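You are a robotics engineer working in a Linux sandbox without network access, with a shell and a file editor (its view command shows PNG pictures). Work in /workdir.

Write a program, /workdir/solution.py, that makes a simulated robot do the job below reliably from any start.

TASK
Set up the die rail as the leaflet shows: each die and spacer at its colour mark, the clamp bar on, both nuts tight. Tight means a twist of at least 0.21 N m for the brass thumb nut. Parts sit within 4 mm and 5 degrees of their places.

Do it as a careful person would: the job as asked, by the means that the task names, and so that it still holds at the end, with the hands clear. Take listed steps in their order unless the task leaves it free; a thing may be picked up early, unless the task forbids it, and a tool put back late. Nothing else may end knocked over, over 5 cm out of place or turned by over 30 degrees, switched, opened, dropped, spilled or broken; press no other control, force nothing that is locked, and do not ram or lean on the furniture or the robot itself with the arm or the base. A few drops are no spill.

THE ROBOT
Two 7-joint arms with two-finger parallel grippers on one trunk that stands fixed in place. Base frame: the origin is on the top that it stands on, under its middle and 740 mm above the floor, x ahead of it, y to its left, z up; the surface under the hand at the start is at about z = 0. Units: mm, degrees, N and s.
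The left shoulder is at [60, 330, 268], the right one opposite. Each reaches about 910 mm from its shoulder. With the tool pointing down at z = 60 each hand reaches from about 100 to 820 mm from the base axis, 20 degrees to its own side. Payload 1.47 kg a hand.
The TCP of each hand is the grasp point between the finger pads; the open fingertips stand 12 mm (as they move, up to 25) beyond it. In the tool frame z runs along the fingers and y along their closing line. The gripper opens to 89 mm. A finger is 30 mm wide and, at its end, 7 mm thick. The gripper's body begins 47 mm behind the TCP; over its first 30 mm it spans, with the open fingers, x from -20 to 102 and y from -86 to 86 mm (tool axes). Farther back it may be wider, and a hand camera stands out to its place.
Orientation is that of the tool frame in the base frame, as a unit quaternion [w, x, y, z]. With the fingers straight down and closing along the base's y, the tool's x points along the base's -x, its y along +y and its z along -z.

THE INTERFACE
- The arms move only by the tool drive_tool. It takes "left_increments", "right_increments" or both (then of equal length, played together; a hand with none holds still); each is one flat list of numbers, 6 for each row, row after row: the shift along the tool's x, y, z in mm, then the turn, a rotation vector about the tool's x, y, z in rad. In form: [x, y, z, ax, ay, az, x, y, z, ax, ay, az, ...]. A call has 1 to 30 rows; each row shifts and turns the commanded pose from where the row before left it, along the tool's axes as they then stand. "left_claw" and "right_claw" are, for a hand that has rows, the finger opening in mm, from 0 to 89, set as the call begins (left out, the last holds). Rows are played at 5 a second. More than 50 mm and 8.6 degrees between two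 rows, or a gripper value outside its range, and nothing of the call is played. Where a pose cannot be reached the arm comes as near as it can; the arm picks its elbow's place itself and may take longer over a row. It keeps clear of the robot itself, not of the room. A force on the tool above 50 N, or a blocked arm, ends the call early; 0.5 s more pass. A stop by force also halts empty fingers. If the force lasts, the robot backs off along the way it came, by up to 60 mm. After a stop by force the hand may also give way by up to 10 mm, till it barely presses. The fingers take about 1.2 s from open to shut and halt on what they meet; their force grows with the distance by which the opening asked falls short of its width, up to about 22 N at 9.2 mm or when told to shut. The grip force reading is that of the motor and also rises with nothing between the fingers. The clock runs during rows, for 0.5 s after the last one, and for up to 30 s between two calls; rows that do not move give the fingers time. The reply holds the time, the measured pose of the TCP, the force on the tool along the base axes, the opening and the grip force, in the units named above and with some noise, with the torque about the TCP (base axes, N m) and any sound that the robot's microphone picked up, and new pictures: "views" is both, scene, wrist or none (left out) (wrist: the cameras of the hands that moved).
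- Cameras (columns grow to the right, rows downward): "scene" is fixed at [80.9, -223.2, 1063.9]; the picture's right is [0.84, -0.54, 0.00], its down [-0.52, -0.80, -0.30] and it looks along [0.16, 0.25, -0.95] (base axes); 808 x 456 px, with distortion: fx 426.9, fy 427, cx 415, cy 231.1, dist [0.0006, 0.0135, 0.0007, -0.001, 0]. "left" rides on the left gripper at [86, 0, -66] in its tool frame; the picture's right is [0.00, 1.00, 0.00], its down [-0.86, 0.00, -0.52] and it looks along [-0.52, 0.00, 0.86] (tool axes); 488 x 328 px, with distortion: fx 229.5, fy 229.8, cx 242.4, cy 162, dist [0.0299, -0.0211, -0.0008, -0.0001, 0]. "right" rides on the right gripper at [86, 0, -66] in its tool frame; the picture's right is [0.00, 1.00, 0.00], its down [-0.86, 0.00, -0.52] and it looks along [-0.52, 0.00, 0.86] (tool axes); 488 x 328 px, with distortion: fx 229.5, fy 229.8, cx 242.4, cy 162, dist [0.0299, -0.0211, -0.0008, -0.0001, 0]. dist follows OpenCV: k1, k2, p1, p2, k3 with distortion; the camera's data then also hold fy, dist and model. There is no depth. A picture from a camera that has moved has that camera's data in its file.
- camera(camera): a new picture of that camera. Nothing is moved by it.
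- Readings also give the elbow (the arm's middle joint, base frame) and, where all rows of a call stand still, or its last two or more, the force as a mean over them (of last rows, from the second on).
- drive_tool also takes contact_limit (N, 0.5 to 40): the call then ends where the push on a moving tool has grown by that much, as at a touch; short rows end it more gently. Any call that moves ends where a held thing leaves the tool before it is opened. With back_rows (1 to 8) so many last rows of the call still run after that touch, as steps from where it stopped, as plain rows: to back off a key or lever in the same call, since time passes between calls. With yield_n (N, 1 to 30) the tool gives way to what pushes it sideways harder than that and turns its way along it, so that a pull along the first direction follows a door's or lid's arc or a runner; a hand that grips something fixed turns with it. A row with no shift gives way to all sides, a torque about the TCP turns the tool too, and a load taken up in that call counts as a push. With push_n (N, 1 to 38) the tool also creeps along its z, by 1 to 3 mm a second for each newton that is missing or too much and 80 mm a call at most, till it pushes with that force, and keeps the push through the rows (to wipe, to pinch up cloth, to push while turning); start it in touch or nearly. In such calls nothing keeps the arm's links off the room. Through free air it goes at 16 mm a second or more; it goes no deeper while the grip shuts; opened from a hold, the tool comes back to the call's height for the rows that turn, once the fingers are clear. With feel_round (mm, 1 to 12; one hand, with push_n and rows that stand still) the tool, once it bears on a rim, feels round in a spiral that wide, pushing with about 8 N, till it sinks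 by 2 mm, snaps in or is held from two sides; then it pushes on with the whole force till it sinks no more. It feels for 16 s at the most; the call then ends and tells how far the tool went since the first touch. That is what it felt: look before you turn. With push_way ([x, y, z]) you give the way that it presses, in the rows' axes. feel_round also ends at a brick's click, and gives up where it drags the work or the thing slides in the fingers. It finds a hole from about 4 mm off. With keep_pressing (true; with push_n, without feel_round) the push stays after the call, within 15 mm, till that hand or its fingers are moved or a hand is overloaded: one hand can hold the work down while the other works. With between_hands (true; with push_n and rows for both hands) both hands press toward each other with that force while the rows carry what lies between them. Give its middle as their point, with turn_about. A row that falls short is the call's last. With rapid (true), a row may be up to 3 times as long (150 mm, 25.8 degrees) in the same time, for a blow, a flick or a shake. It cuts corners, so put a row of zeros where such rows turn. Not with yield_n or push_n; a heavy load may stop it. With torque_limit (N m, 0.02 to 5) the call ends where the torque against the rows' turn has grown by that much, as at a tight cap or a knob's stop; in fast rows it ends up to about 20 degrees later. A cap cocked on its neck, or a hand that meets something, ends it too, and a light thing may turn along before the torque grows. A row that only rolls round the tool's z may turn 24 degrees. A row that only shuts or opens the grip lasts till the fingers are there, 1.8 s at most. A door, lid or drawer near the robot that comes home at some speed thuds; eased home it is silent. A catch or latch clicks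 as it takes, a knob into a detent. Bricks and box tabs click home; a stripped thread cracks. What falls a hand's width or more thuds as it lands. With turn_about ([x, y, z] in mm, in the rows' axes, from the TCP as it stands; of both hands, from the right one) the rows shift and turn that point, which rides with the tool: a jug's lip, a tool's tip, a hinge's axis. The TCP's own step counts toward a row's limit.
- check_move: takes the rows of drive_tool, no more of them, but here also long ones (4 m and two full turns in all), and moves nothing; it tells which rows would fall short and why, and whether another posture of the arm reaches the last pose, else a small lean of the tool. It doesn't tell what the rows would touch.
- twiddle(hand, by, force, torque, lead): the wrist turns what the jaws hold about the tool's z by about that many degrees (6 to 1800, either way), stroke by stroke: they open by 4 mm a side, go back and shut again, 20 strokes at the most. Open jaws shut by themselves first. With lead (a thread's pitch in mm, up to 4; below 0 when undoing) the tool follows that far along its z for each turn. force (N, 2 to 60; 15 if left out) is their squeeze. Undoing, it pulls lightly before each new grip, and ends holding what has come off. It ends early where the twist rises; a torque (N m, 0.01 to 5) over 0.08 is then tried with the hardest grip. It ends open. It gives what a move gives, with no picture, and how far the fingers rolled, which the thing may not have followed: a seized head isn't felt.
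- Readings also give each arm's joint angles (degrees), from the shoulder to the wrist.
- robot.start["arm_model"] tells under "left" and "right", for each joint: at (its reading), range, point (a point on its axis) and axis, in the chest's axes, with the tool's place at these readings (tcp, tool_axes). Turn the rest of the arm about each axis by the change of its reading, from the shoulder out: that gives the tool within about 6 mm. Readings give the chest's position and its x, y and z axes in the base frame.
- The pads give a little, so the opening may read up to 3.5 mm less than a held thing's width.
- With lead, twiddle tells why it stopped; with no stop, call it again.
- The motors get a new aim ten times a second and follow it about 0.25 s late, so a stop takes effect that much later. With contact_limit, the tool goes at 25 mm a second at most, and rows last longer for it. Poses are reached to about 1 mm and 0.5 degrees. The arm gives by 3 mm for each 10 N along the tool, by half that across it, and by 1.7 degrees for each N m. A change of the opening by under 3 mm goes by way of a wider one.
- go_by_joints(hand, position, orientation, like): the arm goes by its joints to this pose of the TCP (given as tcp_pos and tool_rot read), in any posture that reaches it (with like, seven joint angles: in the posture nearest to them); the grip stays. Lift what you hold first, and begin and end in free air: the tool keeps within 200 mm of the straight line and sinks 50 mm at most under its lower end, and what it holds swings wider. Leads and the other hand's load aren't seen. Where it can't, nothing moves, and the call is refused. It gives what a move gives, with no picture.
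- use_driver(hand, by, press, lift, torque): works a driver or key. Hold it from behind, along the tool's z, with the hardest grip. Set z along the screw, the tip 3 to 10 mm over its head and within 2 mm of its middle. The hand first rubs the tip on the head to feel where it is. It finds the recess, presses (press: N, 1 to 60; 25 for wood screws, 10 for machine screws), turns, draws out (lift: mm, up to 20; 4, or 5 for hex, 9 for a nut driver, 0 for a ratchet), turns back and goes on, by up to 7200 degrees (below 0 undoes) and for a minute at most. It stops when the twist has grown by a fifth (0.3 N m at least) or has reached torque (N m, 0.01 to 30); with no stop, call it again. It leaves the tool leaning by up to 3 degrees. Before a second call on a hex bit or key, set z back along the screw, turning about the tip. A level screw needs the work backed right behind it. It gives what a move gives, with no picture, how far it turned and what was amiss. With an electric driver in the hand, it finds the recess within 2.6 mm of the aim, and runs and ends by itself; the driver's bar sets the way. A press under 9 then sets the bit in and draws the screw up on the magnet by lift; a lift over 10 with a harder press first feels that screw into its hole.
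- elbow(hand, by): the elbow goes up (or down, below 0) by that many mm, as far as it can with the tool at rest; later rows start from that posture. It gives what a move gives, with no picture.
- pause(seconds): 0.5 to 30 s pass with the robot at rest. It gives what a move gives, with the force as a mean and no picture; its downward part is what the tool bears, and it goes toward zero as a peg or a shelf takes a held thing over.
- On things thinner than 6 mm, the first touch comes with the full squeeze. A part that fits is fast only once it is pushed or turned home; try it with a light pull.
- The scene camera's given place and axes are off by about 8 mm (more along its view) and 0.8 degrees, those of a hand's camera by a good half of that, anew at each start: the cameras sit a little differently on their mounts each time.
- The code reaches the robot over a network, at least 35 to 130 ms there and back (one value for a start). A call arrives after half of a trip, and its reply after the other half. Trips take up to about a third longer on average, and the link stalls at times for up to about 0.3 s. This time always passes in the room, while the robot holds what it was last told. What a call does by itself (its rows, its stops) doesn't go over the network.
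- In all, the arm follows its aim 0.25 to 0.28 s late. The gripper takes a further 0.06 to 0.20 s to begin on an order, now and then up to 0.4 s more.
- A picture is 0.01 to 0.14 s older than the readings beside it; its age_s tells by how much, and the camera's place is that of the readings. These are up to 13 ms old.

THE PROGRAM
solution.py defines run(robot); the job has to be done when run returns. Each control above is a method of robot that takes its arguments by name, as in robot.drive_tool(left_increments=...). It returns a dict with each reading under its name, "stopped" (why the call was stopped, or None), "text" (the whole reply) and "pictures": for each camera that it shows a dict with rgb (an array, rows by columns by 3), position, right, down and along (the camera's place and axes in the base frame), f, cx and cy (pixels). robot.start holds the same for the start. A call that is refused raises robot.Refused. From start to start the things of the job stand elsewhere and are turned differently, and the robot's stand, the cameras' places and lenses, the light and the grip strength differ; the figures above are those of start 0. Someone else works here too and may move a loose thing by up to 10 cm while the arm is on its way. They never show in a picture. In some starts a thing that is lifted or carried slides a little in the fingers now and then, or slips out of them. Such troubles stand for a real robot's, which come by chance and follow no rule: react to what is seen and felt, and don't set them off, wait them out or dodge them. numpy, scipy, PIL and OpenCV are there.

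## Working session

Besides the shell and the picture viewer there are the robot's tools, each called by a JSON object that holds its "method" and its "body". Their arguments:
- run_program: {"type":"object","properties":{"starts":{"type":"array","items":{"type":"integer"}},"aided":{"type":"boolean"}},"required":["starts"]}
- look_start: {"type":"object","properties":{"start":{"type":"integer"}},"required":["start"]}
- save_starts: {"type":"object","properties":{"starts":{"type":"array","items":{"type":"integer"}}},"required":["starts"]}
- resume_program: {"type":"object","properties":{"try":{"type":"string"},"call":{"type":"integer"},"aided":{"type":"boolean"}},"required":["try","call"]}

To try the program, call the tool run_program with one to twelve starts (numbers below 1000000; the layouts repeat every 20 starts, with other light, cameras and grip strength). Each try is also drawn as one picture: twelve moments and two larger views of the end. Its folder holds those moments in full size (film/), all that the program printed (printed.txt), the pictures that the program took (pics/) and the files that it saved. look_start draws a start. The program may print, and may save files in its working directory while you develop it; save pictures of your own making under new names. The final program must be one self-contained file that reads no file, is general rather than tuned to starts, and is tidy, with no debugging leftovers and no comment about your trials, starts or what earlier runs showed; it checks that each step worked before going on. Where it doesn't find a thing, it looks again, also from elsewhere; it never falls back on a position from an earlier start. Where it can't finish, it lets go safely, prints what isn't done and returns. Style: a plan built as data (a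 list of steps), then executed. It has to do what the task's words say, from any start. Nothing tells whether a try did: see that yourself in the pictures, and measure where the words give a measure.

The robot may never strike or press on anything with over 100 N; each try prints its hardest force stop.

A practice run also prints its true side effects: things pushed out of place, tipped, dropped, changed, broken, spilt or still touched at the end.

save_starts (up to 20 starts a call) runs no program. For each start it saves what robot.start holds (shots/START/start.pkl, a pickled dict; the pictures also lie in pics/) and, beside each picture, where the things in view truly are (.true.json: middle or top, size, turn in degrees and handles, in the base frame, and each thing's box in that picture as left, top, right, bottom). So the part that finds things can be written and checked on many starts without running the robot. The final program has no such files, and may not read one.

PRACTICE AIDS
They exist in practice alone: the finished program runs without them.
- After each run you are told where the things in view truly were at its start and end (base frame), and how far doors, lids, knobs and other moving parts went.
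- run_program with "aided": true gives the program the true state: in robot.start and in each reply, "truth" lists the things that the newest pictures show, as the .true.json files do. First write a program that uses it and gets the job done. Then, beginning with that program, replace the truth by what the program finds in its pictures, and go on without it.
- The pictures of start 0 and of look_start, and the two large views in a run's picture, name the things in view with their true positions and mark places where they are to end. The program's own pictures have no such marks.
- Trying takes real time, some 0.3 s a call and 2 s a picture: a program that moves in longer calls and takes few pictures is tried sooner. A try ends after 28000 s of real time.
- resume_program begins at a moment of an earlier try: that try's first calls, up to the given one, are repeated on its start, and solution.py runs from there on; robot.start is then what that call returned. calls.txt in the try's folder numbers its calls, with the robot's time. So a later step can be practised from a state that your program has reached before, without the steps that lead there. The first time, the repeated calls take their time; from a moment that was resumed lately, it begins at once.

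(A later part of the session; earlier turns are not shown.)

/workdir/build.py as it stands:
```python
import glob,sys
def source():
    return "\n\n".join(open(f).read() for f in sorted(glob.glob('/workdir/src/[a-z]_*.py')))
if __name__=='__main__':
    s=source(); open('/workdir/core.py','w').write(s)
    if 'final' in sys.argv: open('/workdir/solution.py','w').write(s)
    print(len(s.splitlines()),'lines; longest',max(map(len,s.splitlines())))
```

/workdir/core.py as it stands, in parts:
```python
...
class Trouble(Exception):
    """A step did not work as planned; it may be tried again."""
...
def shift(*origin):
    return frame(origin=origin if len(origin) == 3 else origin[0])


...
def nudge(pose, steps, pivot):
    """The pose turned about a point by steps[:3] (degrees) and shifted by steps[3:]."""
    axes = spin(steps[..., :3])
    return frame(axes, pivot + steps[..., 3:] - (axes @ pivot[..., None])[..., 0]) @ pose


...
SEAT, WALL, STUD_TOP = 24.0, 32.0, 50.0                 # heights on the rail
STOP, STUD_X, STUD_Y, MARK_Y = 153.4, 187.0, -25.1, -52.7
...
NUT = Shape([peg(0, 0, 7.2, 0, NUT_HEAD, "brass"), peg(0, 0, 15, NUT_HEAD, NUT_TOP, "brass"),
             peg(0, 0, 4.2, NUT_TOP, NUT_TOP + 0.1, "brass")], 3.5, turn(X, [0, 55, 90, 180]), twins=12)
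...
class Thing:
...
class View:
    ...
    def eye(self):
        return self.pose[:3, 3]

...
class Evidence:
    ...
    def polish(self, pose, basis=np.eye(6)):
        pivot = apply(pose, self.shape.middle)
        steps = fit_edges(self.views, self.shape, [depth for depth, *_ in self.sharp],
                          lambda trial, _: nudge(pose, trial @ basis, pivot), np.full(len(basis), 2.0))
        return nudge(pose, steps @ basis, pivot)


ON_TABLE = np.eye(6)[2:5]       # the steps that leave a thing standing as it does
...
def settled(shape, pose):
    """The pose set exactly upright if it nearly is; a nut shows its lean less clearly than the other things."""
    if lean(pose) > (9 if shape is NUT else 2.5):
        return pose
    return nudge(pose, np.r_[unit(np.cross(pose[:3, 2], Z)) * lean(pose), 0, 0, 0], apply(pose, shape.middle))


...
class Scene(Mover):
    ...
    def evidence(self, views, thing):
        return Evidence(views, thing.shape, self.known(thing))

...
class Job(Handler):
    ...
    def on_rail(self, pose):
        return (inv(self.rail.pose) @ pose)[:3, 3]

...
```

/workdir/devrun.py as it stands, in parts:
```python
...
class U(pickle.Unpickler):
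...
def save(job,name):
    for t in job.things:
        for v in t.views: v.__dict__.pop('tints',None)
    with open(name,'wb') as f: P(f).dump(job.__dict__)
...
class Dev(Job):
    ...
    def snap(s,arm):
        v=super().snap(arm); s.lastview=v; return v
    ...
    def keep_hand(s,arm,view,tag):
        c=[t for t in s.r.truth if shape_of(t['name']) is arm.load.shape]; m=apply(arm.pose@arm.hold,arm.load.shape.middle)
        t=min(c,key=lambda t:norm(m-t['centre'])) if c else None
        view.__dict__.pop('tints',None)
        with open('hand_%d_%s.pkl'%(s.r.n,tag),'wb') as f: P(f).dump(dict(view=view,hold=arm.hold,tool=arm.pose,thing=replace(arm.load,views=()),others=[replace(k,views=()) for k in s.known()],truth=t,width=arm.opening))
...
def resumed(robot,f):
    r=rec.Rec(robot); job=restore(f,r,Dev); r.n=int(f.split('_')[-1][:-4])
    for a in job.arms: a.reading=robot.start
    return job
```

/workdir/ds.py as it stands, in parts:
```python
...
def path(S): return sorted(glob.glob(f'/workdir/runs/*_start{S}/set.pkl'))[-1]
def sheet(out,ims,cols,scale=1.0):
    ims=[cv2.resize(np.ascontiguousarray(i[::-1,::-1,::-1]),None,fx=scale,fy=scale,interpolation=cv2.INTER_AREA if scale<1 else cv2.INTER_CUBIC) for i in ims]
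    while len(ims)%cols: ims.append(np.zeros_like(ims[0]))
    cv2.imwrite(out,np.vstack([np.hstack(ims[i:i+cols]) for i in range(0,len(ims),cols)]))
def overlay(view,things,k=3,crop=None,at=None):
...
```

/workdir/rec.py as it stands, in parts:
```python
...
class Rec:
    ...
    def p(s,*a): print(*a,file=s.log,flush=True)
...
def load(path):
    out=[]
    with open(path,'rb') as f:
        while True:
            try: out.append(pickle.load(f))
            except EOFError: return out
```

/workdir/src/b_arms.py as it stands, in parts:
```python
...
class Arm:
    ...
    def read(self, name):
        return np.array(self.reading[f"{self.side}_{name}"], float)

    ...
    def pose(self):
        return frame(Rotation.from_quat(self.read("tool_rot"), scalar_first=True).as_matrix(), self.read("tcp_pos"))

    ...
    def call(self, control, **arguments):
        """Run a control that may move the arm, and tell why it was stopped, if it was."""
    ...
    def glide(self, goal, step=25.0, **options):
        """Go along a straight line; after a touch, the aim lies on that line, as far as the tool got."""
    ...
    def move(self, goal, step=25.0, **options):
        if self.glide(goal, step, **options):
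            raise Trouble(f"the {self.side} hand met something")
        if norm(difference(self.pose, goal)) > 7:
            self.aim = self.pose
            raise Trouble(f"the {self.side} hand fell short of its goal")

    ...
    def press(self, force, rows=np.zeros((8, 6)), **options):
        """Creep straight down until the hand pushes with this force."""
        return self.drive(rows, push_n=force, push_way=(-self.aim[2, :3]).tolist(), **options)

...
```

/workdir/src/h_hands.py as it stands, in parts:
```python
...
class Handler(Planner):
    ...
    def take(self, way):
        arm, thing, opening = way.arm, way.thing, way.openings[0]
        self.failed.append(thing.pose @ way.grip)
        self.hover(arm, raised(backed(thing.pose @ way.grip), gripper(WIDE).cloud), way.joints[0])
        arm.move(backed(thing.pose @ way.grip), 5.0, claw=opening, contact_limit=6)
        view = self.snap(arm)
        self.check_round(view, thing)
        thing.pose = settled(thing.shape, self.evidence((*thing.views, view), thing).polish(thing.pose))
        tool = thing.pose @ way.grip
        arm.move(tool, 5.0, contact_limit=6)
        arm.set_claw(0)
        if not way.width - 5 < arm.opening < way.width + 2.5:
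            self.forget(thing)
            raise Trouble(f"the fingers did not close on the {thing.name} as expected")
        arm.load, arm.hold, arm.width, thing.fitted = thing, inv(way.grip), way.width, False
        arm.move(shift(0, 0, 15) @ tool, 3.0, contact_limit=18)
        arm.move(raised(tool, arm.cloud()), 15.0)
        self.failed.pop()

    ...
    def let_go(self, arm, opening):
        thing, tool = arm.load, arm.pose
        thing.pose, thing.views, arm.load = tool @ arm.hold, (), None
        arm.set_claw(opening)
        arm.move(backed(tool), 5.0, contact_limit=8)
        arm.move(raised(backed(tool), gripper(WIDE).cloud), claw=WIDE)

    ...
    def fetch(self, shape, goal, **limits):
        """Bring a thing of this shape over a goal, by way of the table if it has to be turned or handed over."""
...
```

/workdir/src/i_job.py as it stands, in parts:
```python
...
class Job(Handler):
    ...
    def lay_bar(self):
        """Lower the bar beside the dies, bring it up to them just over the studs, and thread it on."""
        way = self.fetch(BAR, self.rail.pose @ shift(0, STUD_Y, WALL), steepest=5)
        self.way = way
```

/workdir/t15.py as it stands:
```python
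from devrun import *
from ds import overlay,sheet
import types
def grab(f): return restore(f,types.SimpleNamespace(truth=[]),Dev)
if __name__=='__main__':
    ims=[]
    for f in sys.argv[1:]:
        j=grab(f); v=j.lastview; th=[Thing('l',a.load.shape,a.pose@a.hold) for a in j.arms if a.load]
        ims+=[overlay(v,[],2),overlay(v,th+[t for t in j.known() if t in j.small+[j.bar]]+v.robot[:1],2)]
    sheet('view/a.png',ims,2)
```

```bash
cd /workdir && export OMP_NUM_THREADS=1 OPENBLAS_NUM_THREADS=1; cut -c1-230 runs/016_start0/log.txt; cat > t18.py <<'E'
from t15 import *
def hand(f):
    with open(f,'rb') as h: u=U(h); u.robot=None; return u.load()
if __name__=='__main__':
    ims=[]
    for f in sys.argv[1:]:
        d=hand(f); v=d['view']; print(f,d['truth'])
        ims+=[overlay(v,[],2),overlay(v,[Thing('l',d['thing'].shape,d['tool']@d['hold'])],2)]
    sheet('view/a.png',ims,2)
E
python3 t18.py runs/016_start0/hand_*{goal,down}.pkl
```

```text
  223 t596 [0.1+1.2] go_by l position=[547.0, 267.7, 298.0] -> [546.5, 268.9, 298.1] F[-0.2, 1.0, 0.1] w88.8 g0.1 3.0  
  224 t598 [0.0+1.8] go_by l position=[350.0, 630.0, 320.0] -> [349.2, 630.8, 320.7] F[-0.3, 0.1, 0.1] w88.8 g0.0 1.0  
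TAKE clamp bar at [428.4 -22.9  35.5] yaw -91.5 lean 0.0 | err [-0.6  0.1 -0.5] dyaw 0.5 tilt 0 right c4.1 w17 open[33 24] lean 0>0 g[-0.  -5.  10.5] goal [299.59  -9.96  32.  ]
  241 t603 [0.8+1.8] go_by r position=[423.4, -22.8, 109.5] -> [423.2, -22.8, 109.3] F[0.0, -0.2, -0.5] w88.7 g0.1 1.0  
  242 t605 [0.0+1.0] drive r right=[-0.0, -0.0, 15.0, -0.0, 0.0, -0.0] contact_limit=6 right_claw=33.0 -> [422.3, -22.9, 94.9] F[0.3, 0.0, -0.3] w33.1 g0.1   
  243 t606 [0.0+1.4] drive r right=[0.0, 0.0, 0.0, 0.0, 0.0, 0.0] views=wrist -> [422.4, -22.9, 94.9] F[-0.2, 0.7, 0.3] w33.1 g0.0   
  244 t611 [2.2+2.4] drive r right=[-1.0, -0.2, 47.0, -0.0, -0.0, -0.2] contact_limit=6 -> [422.3, -23.1, 46.7] F[0.2, 0.9, 0.0] w33.1 g0.1   
  245 t613 [0.0+1.5] drive r right=[0.0, 0.0, 0.0, 0.0, 0.0, 0.0] right_claw=0.0 -> [422.3, -23.0, 46.7] F[0.4, 0.8, 0.1] w18.2 g22.0   
  246 t615 [0.0+1.7] drive r right=[-0.0, 0.0, -15.0, 0.0, 0.0, 0.0] contact_limit=18 -> [421.5, -22.6, 62.6] F[0.4, 0.0, -5.1] w18.2 g21.9   
  247 t617 [0.0+1.7] drive r right=[-0.0, 0.0, -64.9, 0.0, 0.0, 0.0] -> [421.9, -23.7, 126.6] F[-0.5, 0.0, -5.6] w18.2 g21.4   
  248 t619 [0.1+1.5] go_by r position=[294.6, -10.0, 127.5] -> [295.1, -9.6, 127.7] F[0.5, -0.5, -5.1] w18.2 g22.3 9.0  
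  249 t620 [0.0+1.5] drive r right=[0.0, 0.0, 0.0, 0.0, 0.0, 0.0] views=wrist -> [295.1, -9.7, 127.7] F[-0.4, 0.0, -5.0] w18.2 g22.4   
HOLD trusted clamp bar at [300.   -9.7 113.7] yaw -90.1 lean 0.3 | err [-1.   0.3 -2.3] dyaw -0.1 tilt 0
  250 t623 [0.0+2.2] drive r right=[-4.0, 0.0, 39.0, 0.0, -0.0, -0.0] contact_limit=5 -> [291.3, -10.2, 88.1] F[0.0, 0.4, -5.8] w18.2 g21.3   
  251 t624 [0.0+1.5] drive r right=[0.0, 0.0, 0.0, 0.0, 0.0, 0.0] views=wrist -> [291.3, -10.2, 88.1] F[-0.1, 0.0, -5.5] w18.2 g22.1   
  252 t626 [0.0+1.7] drive r right=[4.0, -0.0, -0.0, 0.0, -0.0, -0.0] contact_limit=5 -> [294.4, -9.9, 88.7] F[-3.0, -0.2, -4.4] w18.2 g22.1   
  253 t630 [0.0+4.1] drive r right=[0.0, 0.0, 29.0, 0.0, -0.0, -0.0] contact_limit=12 -> [294.8, -10.0, 77.7] F[-1.4, 0.6, -4.9] w18.2 g22.3  stopped in row 16 (right hand): the force on the tool changed by as much as was asked; t
  254 t630 [0.0+1.9] drive r right=[0.0, 0.0, 0.0, 0.0, 0.0, 0.0] views=wrist -> [294.8, -10.0, 77.7] F[0.2, -1.0, -3.7] w18.2 g22.1   
runs/016_start0/hand_249_goal.pkl {'name': 'clamp bar', 'centre': [301.0, -10.0, 116.0], 'size': [406.0, 24.0, 43.0], 'yaw': -90.0, 'tilt': 0, 'foot_top_z': [94.0, 139.0]}
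runs/016_start0/hand_254_down.pkl {'name': 'clamp bar', 'centre': [301.0, -10.0, 66.0], 'size': [406.0, 24.0, 43.0], 'yaw': -90.0, 'tilt': 2, 'foot_top_z': [39.0, 94.0]}
```

View /workdir/view/a.png

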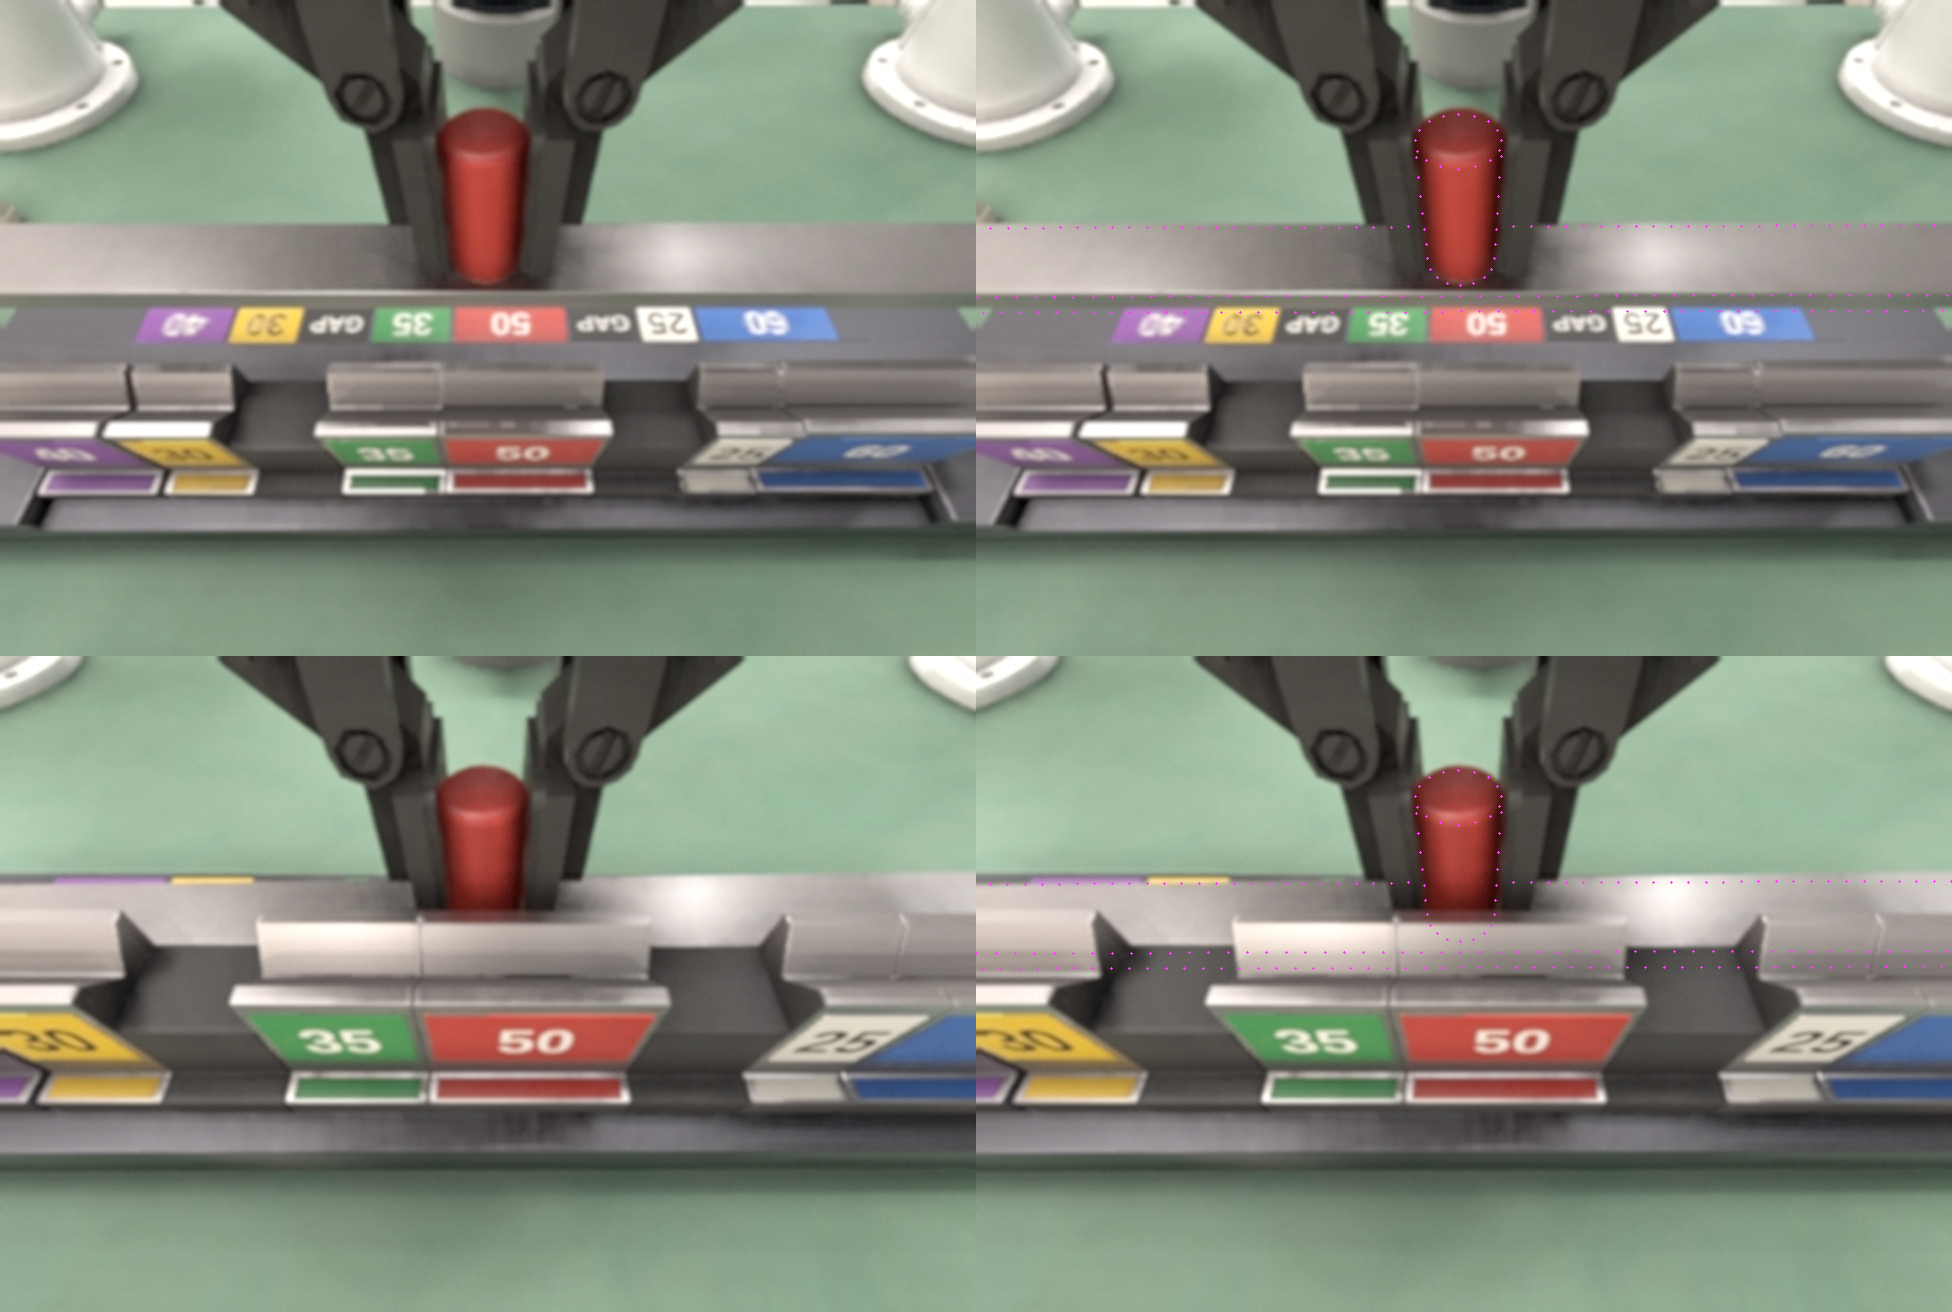

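```bash
cd /workdir && cat > solution.py <<'E'
import sys; sys.path.insert(0,'/workdir')
from devrun import *
def run(robot):
    job=resumed(robot,'/workdir/runs/016_start0/ck_254.pkl')
    way=job.way; arm=way.arm; along,across=job.rail.pose[:3,0],job.rail.pose[:3,1]
    def show(tag):
        t=[t for t in job.r.truth if t['name']=='clamp bar'][0]
        print('%-14s'%tag,job.on_rail(arm.pose@arm.hold).round(1),'F',arm.read('ft_force'),arm.read('torque'),t['centre'],t['yaw'],t['tilt'],t['foot_top_z'],'t',arm.reading['t'],str(arm.reading['stopped'])[:150])
    tool=shift(-1.2*across-2.3*Z)@way.goal@inv(arm.hold)
    arm.press(10,feel_round=3); show('feel'); print(arm.reading['text'][:400])
    for a,b,c in (0,0,0),(1.5,0,0),(0,-2,0),(0,-1,.6),(-1.5,-1.5,-.4):
      for mode in 'feel','wiggle':
        arm.move(shift(0,0,22-(arm.pose[2,3]-tool[2,3])+3)@arm.pose,2.0); arm.aim=arm.pose
        t=nudge(shift(0,0,21)@tool,np.r_[0,0,c,a*along+b*across],way.goal[:3,3]); arm.glide(t,1.0); show('%s %s %s'%(a,b,c))
        for k in range(3):
            if mode=='feel': arm.press(10,feel_round=3)
            else:
                ph=np.linspace(0,1,29)*2*np.pi; env=np.minimum(1,np.minimum(ph,2*np.pi-ph))
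                P=np.c_[1.6*np.sin(2*ph),2*np.sin(5*ph)]*env[:,None]
                poses=[nudge(arm.aim,np.r_[0,0,.4*np.sin(3*p)*e,x*along+y*across],way.goal[:3,3]) for (x,y),p,e in zip(P,ph,env)]
                rows=[arm.rows(p,q,50)[0] for p,q in itertools.pairwise(poses)]
                arm.press(7,rows)
            show('  '+mode)
            if arm.pose[2,3]-tool[2,3]<2.5: break
E
```

```text
(no output)
```

{"method": "resume_program", "body": {"try": "016_start0", "call": 254, "aided": true}}

```text
start 0: the program ran to its end; ended at 763 s after 31 calls; force stops 0; side effects: dr bar is still touched; picture: runs/017_start0/film.png
truly, at the start (base frame, mm): green-marked die middle [136.0, 125.0, 26.0], turned 169.0 degrees; gap spacer middle [302.0, 349.0, 30.0], turned -94.0 degrees; purple-marked die middle [377.0, 343.0, 36.0], turned -94.0 degrees; white-marked die middle [446.0, 220.0, 26.0], turned -54.0 degrees; yellow-marked die middle [308.0, -404.0, 26.0], turned 15.0 degrees; blue-marked die middle [285.0, -309.0, 36.0], turned -86.0 degrees; gap spacer middle [459.0, -400.0, 20.0], turned -177.0 degrees; red-marked die middle [562.0, -326.0, 26.0], turned -180.0 degrees; clamp bar middle [429.0, -23.0, 36.0], turned -92.0 degrees; brass thumb nut middle [496.0, 48.0, 11.0], turned 37.0 degrees; brass thumb nut middle [495.0, -133.0, 11.0], turned -1.0 degrees; bar rest middle [458.0, -24.0, 8.0], turned -92.0 degrees; leaflet middle [629.0, -10.0, 133.0], turned -90.0 degrees; die block middle [322.0, -307.0, 10.0], turned -86.0 degrees; die block middle [339.0, 346.0, 10.0], turned -94.0 degrees
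truly, at the end (base frame, mm): green-marked die middle [325.0, -41.0, 40.0], turned 90.0 degrees; gap spacer middle [325.0, 41.0, 34.0], turned -90.0 degrees; purple-marked die middle [325.0, -141.0, 40.0], turned -90.0 degrees; white-marked die middle [325.0, 69.0, 40.0], turned -90.0 degrees; yellow-marked die middle [325.0, -104.0, 40.0], turned 90.0 degrees; blue-marked die middle [325.0, 111.0, 40.0], turned -90.0 degrees; gap spacer middle [325.0, -74.0, 34.0], turned -90.0 degrees; red-marked die middle [325.0, 1.0, 40.0], turned -90.0 degrees; clamp bar middle [299.0, -9.0, 54.0], turned -90.0 degrees; brass thumb nut middle [496.0, 48.0, 11.0], turned 37.0 degrees; brass thumb nut middle [495.0, -133.0, 11.0], turned -1.0 degrees; bar rest middle [458.0, -24.0, 8.0], turned -92.0 degrees; die block middle [322.0, -307.0, 10.0], turned -86.0 degrees; leaflet middle [629.0, -10.0, 133.0], turned -90.0 degrees; die block middle [339.0, 346.0, 10.0], turned -94.0 degrees
0.8 -26.7  50.9] F [ 0.   0.8 -5. ] [0.01 0.04 0.01] [299.0, -11.0, 75.0] -90.0 1 [52.0, 99.0] t 670.2 None
  feel         [  0.9 -27.2  29.5] F [ 0.   2.4 -5.1] [-0.03  0.    0.06] [299.0, -11.0, 54.0] -90.0 0 [32.0, 75.0] t 678.0 stopped in row 8 (right hand): it sank and bears again, or is held from two sides; the commanded pose is now the measured one
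1.5 0 0        [  1.6 -26.3  50.5] F [ 0.3  0.5 -5.7] [ 0.01  0.06 -0.17] [300.0, -12.0, 75.0] -89.0 1 [53.0, 96.0] t 683.5 None
  wiggle       [  0.6 -26.4  29.6] F [0.3 0.  2.6] [-0.14 -0.07 -0.03] [299.0, -11.0, 54.0] -90.0 0 [32.0, 75.0] t 689.7 None
0 -2 0         [ -0.  -28.8  50.4] F [ 0.5 -0.1 -6. ] [ 0.05  0.03 -0.02] [297.0, -10.0, 74.0] -90.0 1 [51.0, 98.0] t 695.1 None
  feel         [ -0.3 -25.5  29.8] F [-0.1  0.8 -5.9] [0.   0.08 0.04] [300.0, -10.0, 54.0] -90.0 0 [32.0, 75.0] t 701.2 stopped in row 8 (right hand): it sank and bears again, or is held from two sides; the commanded pose is now the measured one
0 -2 0         [  0.3 -27.8  51.3] F [ 0.4  0.2 -5.3] [ 0.01  0.   -0.01] [298.0, -10.0, 75.0] -90.0 0 [54.0, 97.0] t 706.8 None
  wiggle       [ -0.8 -27.2  29.7] F [1.9 2.2 1.8] [-0.03  0.03 -0.01] [298.0, -9.0, 54.0] -90.0 0 [32.0, 75.0] t 713.1 None
0 -1 0.6       [  0.8 -26.7  50.9] F [ 0.3 -0.1 -5.3] [0.   0.05 0.02] [299.0, -11.0, 75.0] -90.0 1 [52.0, 97.0] t 718.1 None
  feel         [  0.8 -25.7  29.5] F [ 0.7  1.9 -4. ] [0.15 0.05 0.1 ] [300.0, -11.0, 54.0] -90.0 0 [32.0, 75.0] t 727.9 stopped in row 8 (right hand): it sank and bears again, or is held from two sides; the commanded pose is now the measured one
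0 -1 0.6       [ -0.1 -27.9  51.4] F [ 0.7 -0.6 -5.8] [-0.01  0.02  0.01] [298.0, -10.0, 75.0] -89.0 1 [52.0, 99.0] t 733.2 None
  wiggle       [ -0.8 -27.1  29.8] F [-0.5 -1.1  2.6] [-0.11  0.02  0.02] [299.0, -9.0, 54.0] -90.0 0 [32.0, 75.0] t 739.4 None
-1.5 -1.5 -0.4 [ -1.  -27.9  51.5] F [-0.1  0.9 -5.8] [0.04 0.03 0.  ] [298.0, -9.0, 75.0] -91.0 1 [52.0, 98.0] t 744.4 None
  feel         [ -0.2 -25.9  30.3] F [-0.2  0.3 -4.9] [-0.07  0.03 -0.02] [300.0, -9.0, 54.0] -90.0 0 [32.0, 75.0] t 750.9 stopped in row 8 (right hand): it sank and bears again, or is held from two sides; the commanded pose is now the measured one
-1.5 -1.5 -0.4 [ -1.6 -27.2  50.7] F [ 0.3 -0.3 -5. ] [-0.01  0.05  0.05] [299.0, -8.0, 74.0] -90.0 1 [50.0, 98.0] t 756.5 None
  wiggle       [ -1.  -26.8  30.2] F [ 0.3 -3.7  2.1] [0.01 0.03 0.  ] [299.0, -9.0, 54.0] -90.0 0 [32.0, 75.0] t 762.6 None
```

```bash
cd /workdir && head -12 runs/017_start0/printed.txt | cut -c1-300; python3 - <<'E'
def sub(p,a,b):
    s=open(p).read(); assert s.count(a)==1,(p,a,s.count(a)); open(p,'w').write(s.replace(a,b))
sub('src/i_job.py','''        self.way = way
''','''        arm, across = way.arm, self.rail.pose[:3, 1]
        tool = way.goal @ inv(arm.hold)
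        over = shift(0, 0, STUD_TOP - WALL + 4) @ tool
        arm.move(shift(-4 * across) @ over, 4.0, contact_limit=5)
        arm.glide(shift(-0.6 * across) @ over, 1.0, contact_limit=5)
        for _ in range(4):
            arm.press(10, feel_round=3)
            if arm.pose[2, 3] < tool[2, 3] + 3.5:
                break
        else:
            raise Trouble("the clamp bar did not go down over the studs")
        self.let_go(arm, way.openings[1])
        self.bar.pose, self.bar.fitted = way.goal, True
''')
sub('src/h_hands.py','''        thing.pose = settled(thing.shape, self.evidence((*thing.views, view), thing).polish(thing.pose))
''','''        basis = np.eye(6) if thing.views else ON_TABLE
        thing.pose = settled(thing.shape, self.evidence((*thing.views, view), thing).polish(thing.pose, basis))
''')
E
python3 build.py; cat > solution.py <<'E'
import sys; sys.path.insert(0,'/workdir')
from devrun import *
def run(robot):
    job=resumed(robot,'/workdir/runs/014_start0/ck_222.pkl'); job.lay_bar(); save(job,'ck_%d.pkl'%job.r.n)
    way=job.fetch(NUT,job.rail.pose@shift(STUD_X,STUD_Y,STUD_TOP),steepest=5,centred=True); arm=way.arm
    job.way=way; save(job,'ck_%d.pkl'%job.r.n)
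    def show(tag):
        t=min([t for t in job.r.truth if 'nut' in t['name']],key=lambda t:norm(arm.pose[:3,3]-t['centre']))
        print('%-8s'%tag,job.on_rail(arm.pose@arm.hold).round(1),'F',arm.read('ft_force'),arm.read('torque'),t['centre'],t['yaw'],t['tilt'],t['foot_top_z'],'t',arm.reading['t'],arm.opening,str(arm.reading['stopped'])[:250])
    show('hover'); tool=way.goal@inv(arm.hold)
    arm.move(shift(0,0,4)@tool,5.0,contact_limit=5); show('over')
    arm.press(8,feel_round=3); show('feel'); job.keep_hand(arm,job.snap(arm),'on'); save(job,'ck_%d.pkl'%job.r.n)
    arm.load=None
    arm.call('twiddle',hand=arm.side,by=720,lead=1.25,torque=0.3); show('twid'); job.r.p(arm.reading['text']); job.snap(arm); show('pic'); save(job,'ck_%d.pkl'%job.r.n)
E
```

```text
feel           [ -0.1 -27.6  29.2] F [ 1.1  0.6 -3.8] [ 0.   -0.01 -0.05] [298.0, -10.0, 54.0] -90.0 0 [32.0, 75.0] t 640.5 stopped in row 8 (right hand): it sank and bears again, or is held from two sides; the commanded pose is now the measured one
t: 640.5
left_tcp_pos: [349.7, 629.9, 320.2]
left_tool_rot: [0.001, 0.907, 0.422, 0.0]
left_ft_force: [-0.2, 0.5, -0.1]
left_mean force: [-0.07, -0.02, -0.02]
left_torque: [0.03, 0.0, -0.02]
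left_grip_width: 88.8
left_grip_force: 0.0
left_joint angles: [-46.8, -12.1, 0.7, 114.6, 0.3, 77.6, 3.7]
left_elbow: [53.6, 319.1, 568.3]
right_tcp_pos: [292.2, -9.6, 64.7]
1568 lines; longest 121
```

{"method": "resume_program", "body": {"try": "014_start0", "call": 222, "aided": true}}

```text
start 0: the program ran to its end; ended at 732 s after 50 calls; force stops 0; side effects: none; picture: runs/018_start0/film.png
truly, at the start (base frame, mm): green-marked die middle [136.0, 125.0, 26.0], turned 169.0 degrees; gap spacer middle [302.0, 349.0, 30.0], turned -94.0 degrees; purple-marked die middle [377.0, 343.0, 36.0], turned -94.0 degrees; white-marked die middle [446.0, 220.0, 26.0], turned -54.0 degrees; yellow-marked die middle [308.0, -404.0, 26.0], turned 15.0 degrees; blue-marked die middle [285.0, -309.0, 36.0], turned -86.0 degrees; gap spacer middle [459.0, -400.0, 20.0], turned -177.0 degrees; red-marked die middle [562.0, -326.0, 26.0], turned -180.0 degrees; clamp bar middle [429.0, -23.0, 36.0], turned -92.0 degrees; brass thumb nut middle [496.0, 48.0, 11.0], turned 37.0 degrees; brass thumb nut middle [495.0, -133.0, 11.0], turned -1.0 degrees; bar rest middle [458.0, -24.0, 8.0], turned -92.0 degrees; leaflet middle [629.0, -10.0, 133.0], turned -90.0 degrees; die block middle [322.0, -307.0, 10.0], turned -86.0 degrees; die block middle [339.0, 346.0, 10.0], turned -94.0 degrees
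truly, at the end (base frame, mm): green-marked die middle [325.0, -41.0, 40.0], turned 90.0 degrees; gap spacer middle [325.0, 41.0, 34.0], turned -90.0 degrees; purple-marked die middle [325.0, -141.0, 40.0], turned -90.0 degrees; yellow-marked die middle [325.0, -104.0, 40.0], turned 90.0 degrees; gap spacer middle [325.0, -74.0, 34.0], turned -90.0 degrees; red-marked die middle [325.0, 1.0, 40.0], turned -90.0 degrees; clamp bar middle [300.0, -9.0, 54.0], turned -90.0 degrees; brass thumb nut middle [496.0, 48.0, 11.0], turned 37.0 degrees; brass thumb nut middle [300.0, -197.0, 55.0], turned -23.0 degrees; die block middle [322.0, -307.0, 10.0], turned -86.0 degrees; bar rest middle [458.0, -24.0, 8.0], turned -92.0 degrees; leaflet middle [629.0, -10.0, 133.0], turned -90.0 degrees
hover    [187.1 -25.5  92.4] F [-0.2  0.2 -0.5] [-0.02  0.01  0.03] [299.0, -197.0, 104.0] -15.0 0 [93.0, 115.0] t 670.5 29.1 None
over     [187.2 -25.2  53.5] F [ 0.4 -1.1 -0.4] [0. 0. 0.] [299.0, -197.0, 104.0] -15.0 0 [93.0, 115.0] t 673.1 29.1 None
feel     [187.9 -25.1  46.2] F [ 0.4 -0.8 -0.3] [-0.03 -0.03 -0.02] [299.0, -197.0, 57.0] -22.0 0 [46.0, 69.0] t 680.5 27.5 stopped in row 8 (left hand): it sank and bears again, or is held from two sides; the commanded pose is now the measured one
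twid     [187.6 -25.1  43.8] F [ 0.6  0.4 -0.4] [0.   0.02 0.03] [300.0, -197.0, 55.0] -23.0 0 [44.0, 66.0] t 731.7 42.5 None
pic      [187.6 -25.1  43.8] F [-0.4  0.4  0.2] [ 0.01  0.02 -0.02] [300.0, -197.0, 55.0] -23.0 0 [44.0, 66.0] t 732.5 42.5 None
```

```bash
cd /workdir && grep -vE "^(left|right)_|^chest" runs/018_start0/log.txt | cut -c1-330; ls runs/018_start0/ck*; python3 t18.py runs/018_start0/hand_*{goal,on}.pkl
```

```text
  223 t596 [0.2+1.2] go_by l position=[547.0, 267.7, 298.0] -> [546.8, 268.5, 298.1] F[-0.2, -0.1, 0.4] w88.8 g0.0 4.0  
  224 t598 [0.0+1.3] go_by l position=[350.0, 630.0, 320.0] -> [349.3, 629.7, 320.6] F[0.4, 0.0, 0.4] w88.8 g0.0 1.0  
TAKE clamp bar at [428.4 -22.9  35.5] yaw -91.5 lean 0.0 | err [-0.6  0.1 -0.5] dyaw 0.5 tilt 0 right c4.1 w17 open[33 24] lean 0>0 g[-0.  -5.  10.5] goal [299.59  -9.96  32.  ]
  241 t604 [1.3+1.9] go_by r position=[423.4, -22.8, 109.5] -> [423.1, -22.5, 109.5] F[0.7, -0.1, 0.0] w88.7 g0.0 3.0  
  242 t606 [0.0+1.0] drive r right=[-0.0, -0.0, 15.0, -0.0, 0.0, -0.0] contact_limit=6 right_claw=33.0 -> [422.9, -22.9, 94.7] F[-0.2, 0.6, 0.3] w33.3 g0.1   
  243 t607 [0.0+1.4] drive r right=[0.0, 0.0, 0.0, 0.0, 0.0, 0.0] views=wrist -> [423.0, -22.8, 94.8] F[-0.4, -0.5, 0.4] w33.3 g0.0   
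  244 t613 [3.8+2.9] drive r right=[0.1, -0.5, 45.0, -0.0, 0.0, -0.1] contact_limit=6 -> [423.7, -23.4, 49.3] F[-0.9, 0.0, -0.2] w33.3 g0.0   
  245 t615 [0.0+1.6] drive r right=[0.0, 0.0, 0.0, 0.0, 0.0, 0.0] right_claw=0.0 -> [423.7, -23.3, 49.4] F[-0.3, 0.5, 0.8] w18.2 g21.4   
  246 t618 [0.0+1.9] drive r right=[-0.0, -0.0, -15.0, 0.0, -0.0, 0.0] contact_limit=18 -> [423.1, -22.9, 64.2] F[-0.8, 0.3, -5.2] w18.2 g22.1   
  247 t620 [0.2+1.6] drive r right=[-0.0, -0.0, -63.0, 0.0, -0.0, 0.0] -> [423.0, -24.0, 126.0] F[0.3, 0.0, -5.5] w18.2 g22.3   
  248 t621 [0.1+1.0] go_by r position=[294.6, -10.0, 127.5] -> [294.1, -10.4, 128.0] F[-0.7, -0.7, -4.4] w18.2 g21.6 6.0  
  249 t622 [0.0+1.6] drive r right=[0.0, 0.0, 0.0, 0.0, 0.0, 0.0] views=wrist -> [294.6, -9.8, 127.6] F[-0.4, 0.7, -5.7] w18.2 g21.6   
HOLD trusted clamp bar at [299.6  -9.8 113.6] yaw -89.9 lean 0.1 | err [-0.4  0.2 -0.4] dyaw 0.1 tilt 0
  250 t625 [0.1+2.3] drive r right=[-4.0, 0.0, 38.0, 0.0, -0.0, -0.0] contact_limit=5 -> [290.3, -10.6, 89.3] F[0.4, 0.0, -4.6] w18.2 g21.9   
  251 t626 [0.0+1.9] drive r right=[3.4, -0.0, 0.0, 0.0, -0.0, -0.0] contact_limit=5 -> [293.4, -10.0, 89.7] F[0.1, 0.2, -5.2] w18.2 g21.8   
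  252 t633 [0.0+6.4] drive r right=[0.0, 0.0, 0.0, 0.0, 0.0, 0.0] push_n=10 push_way=[1.2246467991473463e-16, 2.1213185590613145e-46, 0.9999999999999778] feel_round=3 -> [295.2, -9.7, 67.5] F[0.6, 0.7, -4.8] w18.2 g22.1  stopped in row 8 (right hand): it sank and bears again, or is held from two sides; the commanded pose is now 
  253 t635 [0.0+1.3] drive r right=[0.0, 0.0, 0.0, 0.0, 0.0, 0.0] right_claw=24.0 -> [295.6, -9.1, 67.2] F[-0.4, 0.3, 0.1] w23.5 g0.1   
  254 t638 [0.0+1.5] drive r right=[-0.0, 0.0, -45.0, -0.0, -0.0, -0.0] contact_limit=8 -> [295.3, -9.0, 112.3] F[-0.1, -0.7, -0.7] w23.5 g0.0   
  255 t639 [0.0+0.7] drive r right=[-0.0, 0.0, -15.0, -0.0, -0.0, -0.0] right_claw=89.0 -> [294.9, -9.5, 127.2] F[0.7, -0.7, -0.8] w88.3 g0.1   
  256 t642 [0.2+1.4] go_by r position=[480.3, -300.7, 290.2] -> [480.4, -299.5, 289.3] F[-0.8, 0.1, 0.6] w88.3 g0.0 1.0  
  257 t644 [0.0+1.3] go_by r position=[350.0, -630.0, 320.0] -> [351.0, -628.9, 319.7] F[0.3, -0.2, -0.7] w88.3 g0.1 1.0  
TAKE thumb nut at [ 494.7 -132.8   11.2] yaw -166.8 lean 0.0 | err [-0.3  0.2  0.2] dyaw 14.2 tilt 0 left c2.7 w29 open[40 45] lean 0>0 g[-0.  -0.   9.1] goal [ 299.75 -196.96   50.  ]
  258 t650 [3.7+2.3] go_by l position=[562.4, 326.2, 398.7] -> [562.3, 325.2, 398.8] F[-0.2, 0.1, -0.1] w88.8 g0.0 2.0  
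  259 t652 [0.0+1.3] go_by l position=[494.7, -132.8, 104.0] -> [495.6, -131.9, 103.6] F[-0.4, 0.6, 0.2] w88.8 g0.1 1.0  
  260 t655 [0.0+1.6] drive l left=[0.0, 0.0, 25.1, 0.0, 0.0, -0.0] contact_limit=6 left_claw=40.0 -> [495.2, -133.0, 79.4] F[-0.4, -0.3, 0.5] w39.5 g0.1   
  261 t656 [0.0+1.3] drive l left=[0.0, 0.0, 0.0, 0.0, 0.0, 0.0] views=wrist -> [495.3, -132.9, 79.3] F[-0.5, 0.2, -0.2] w39.5 g0.0   
  262 t660 [1.9+2.1] drive l left=[-0.1, 0.3, 44.9, -0.0, 0.0, -0.2] contact_limit=6 -> [495.0, -132.8, 33.7] F[0.1, 0.4, 0.1] w39.5 g0.1   
  263 t662 [0.0+1.9] drive l left=[0.0, 0.0, 0.0, 0.0, 0.0, 0.0] left_claw=0.0 -> [495.0, -132.9, 33.8] F[0.3, 0.1, -0.5] w29.1 g22.1   
  264 t665 [0.0+1.8] drive l left=[0.0, -0.0, -15.0, -0.0, -0.0, -0.0] contact_limit=18 -> [495.4, -133.1, 48.6] F[0.1, -0.7, -0.1] w29.1 g21.7   
  265 t667 [0.2+1.9] drive l left=[0.0, -0.0, -76.7, -0.0, -0.0, -0.0] -> [493.9, -132.9, 126.3] F[-0.6, 0.2, -1.5] w29.1 g21.6   
  266 t669 [0.1+1.7] go_by l position=[299.7, -197.0, 125.8] -> [301.2, -196.5, 125.4] F[0.1, -0.2, -1.1] w29.1 g22.0 1.0  
  267 t670 [0.0+2.1] drive l left=[0.0, 0.0, 0.0, 0.0, 0.0, 0.0] views=wrist -> [299.3, -197.0, 126.2] F[-0.2, 0.2, -0.5] w29.1 g21.7   
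HOLD trusted thumb nut at [ 299.3 -197.   103.5] yaw -180.0 lean 0.1 | err [ 0.3 -0.  -0.5] dyaw 15.0 tilt 0
  268 t673 [0.1+2.3] drive l left=[0.0, 0.0, 38.0, 0.0, -0.0, 0.0] contact_limit=5 -> [299.6, -197.1, 87.3] F[0.4, -1.1, -0.4] w29.1 g22.0   
  269 t680 [0.0+7.7] drive l left=[0.0, 0.0, 0.0, 0.0, 0.0, 0.0] push_n=8 push_way=[1.2246467991473463e-16, 4.413505346019484e-47, 0.9999999999999778] feel_round=3 -> [299.4, -197.2, 80.0] F[0.4, -0.8, -0.3] w27.5 g22.0  stopped in row 8 (left hand): it sank and bears again, or is held from two sides; the commanded pose is now t
  270 t681 [0.0+1.6] drive l left=[0.0, 0.0, 0.0, 0.0, 0.0, 0.0] views=wrist -> [299.4, -197.2, 80.0] F[-0.1, -0.3, 0.2] w27.5 g21.7   
  271 t732 [0.1+36.4] twidd l by=720 lead=1.25 torque=0.3 -> [299.2, -196.8, 77.6] F[0.6, 0.4, -0.4] w42.5 g0.1   t: 731.7
t: 731.7
fingers rolled: 720.0
strokes: 6
  272 t732 [0.0+1.8] drive l left=[0.0, 0.0, 0.0, 0.0, 0.0, 0.0] views=wrist -> [299.2, -196.8, 77.6] F[-0.4, 0.4, 0.2] w42.5 g0.1   
runs/018_start0/ck_255.pkl
runs/018_start0/ck_267.pkl
runs/018_start0/ck_270.pkl
runs/018_start0/ck_272.pkl
runs/018_start0/hand_249_goal.pkl {'name': 'clamp bar', 'centre': [300.0, -10.0, 114.0], 'size': [406.0, 24.0, 43.0], 'yaw': -90.0, 'tilt': 0, 'foot_top_z': [92.0, 136.0]}
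runs/018_start0/hand_267_goal.pkl {'name': 'brass thumb nut', 'centre': [299.0, -197.0, 104.0], 'size': [30.0, 30.0, 22.0], 'yaw': -15.0, 'tilt': 0, 'foot_top_z': [93.0, 115.0]}
runs/018_start0/hand_270_on.pkl {'name': 'brass thumb nut', 'centre': [299.0, -197.0, 57.0], 'size': [30.0, 30.0, 22.0], 'yaw': -22.0, 'tilt': 0, 'foot_top_z': [46.0, 69.0]}
```

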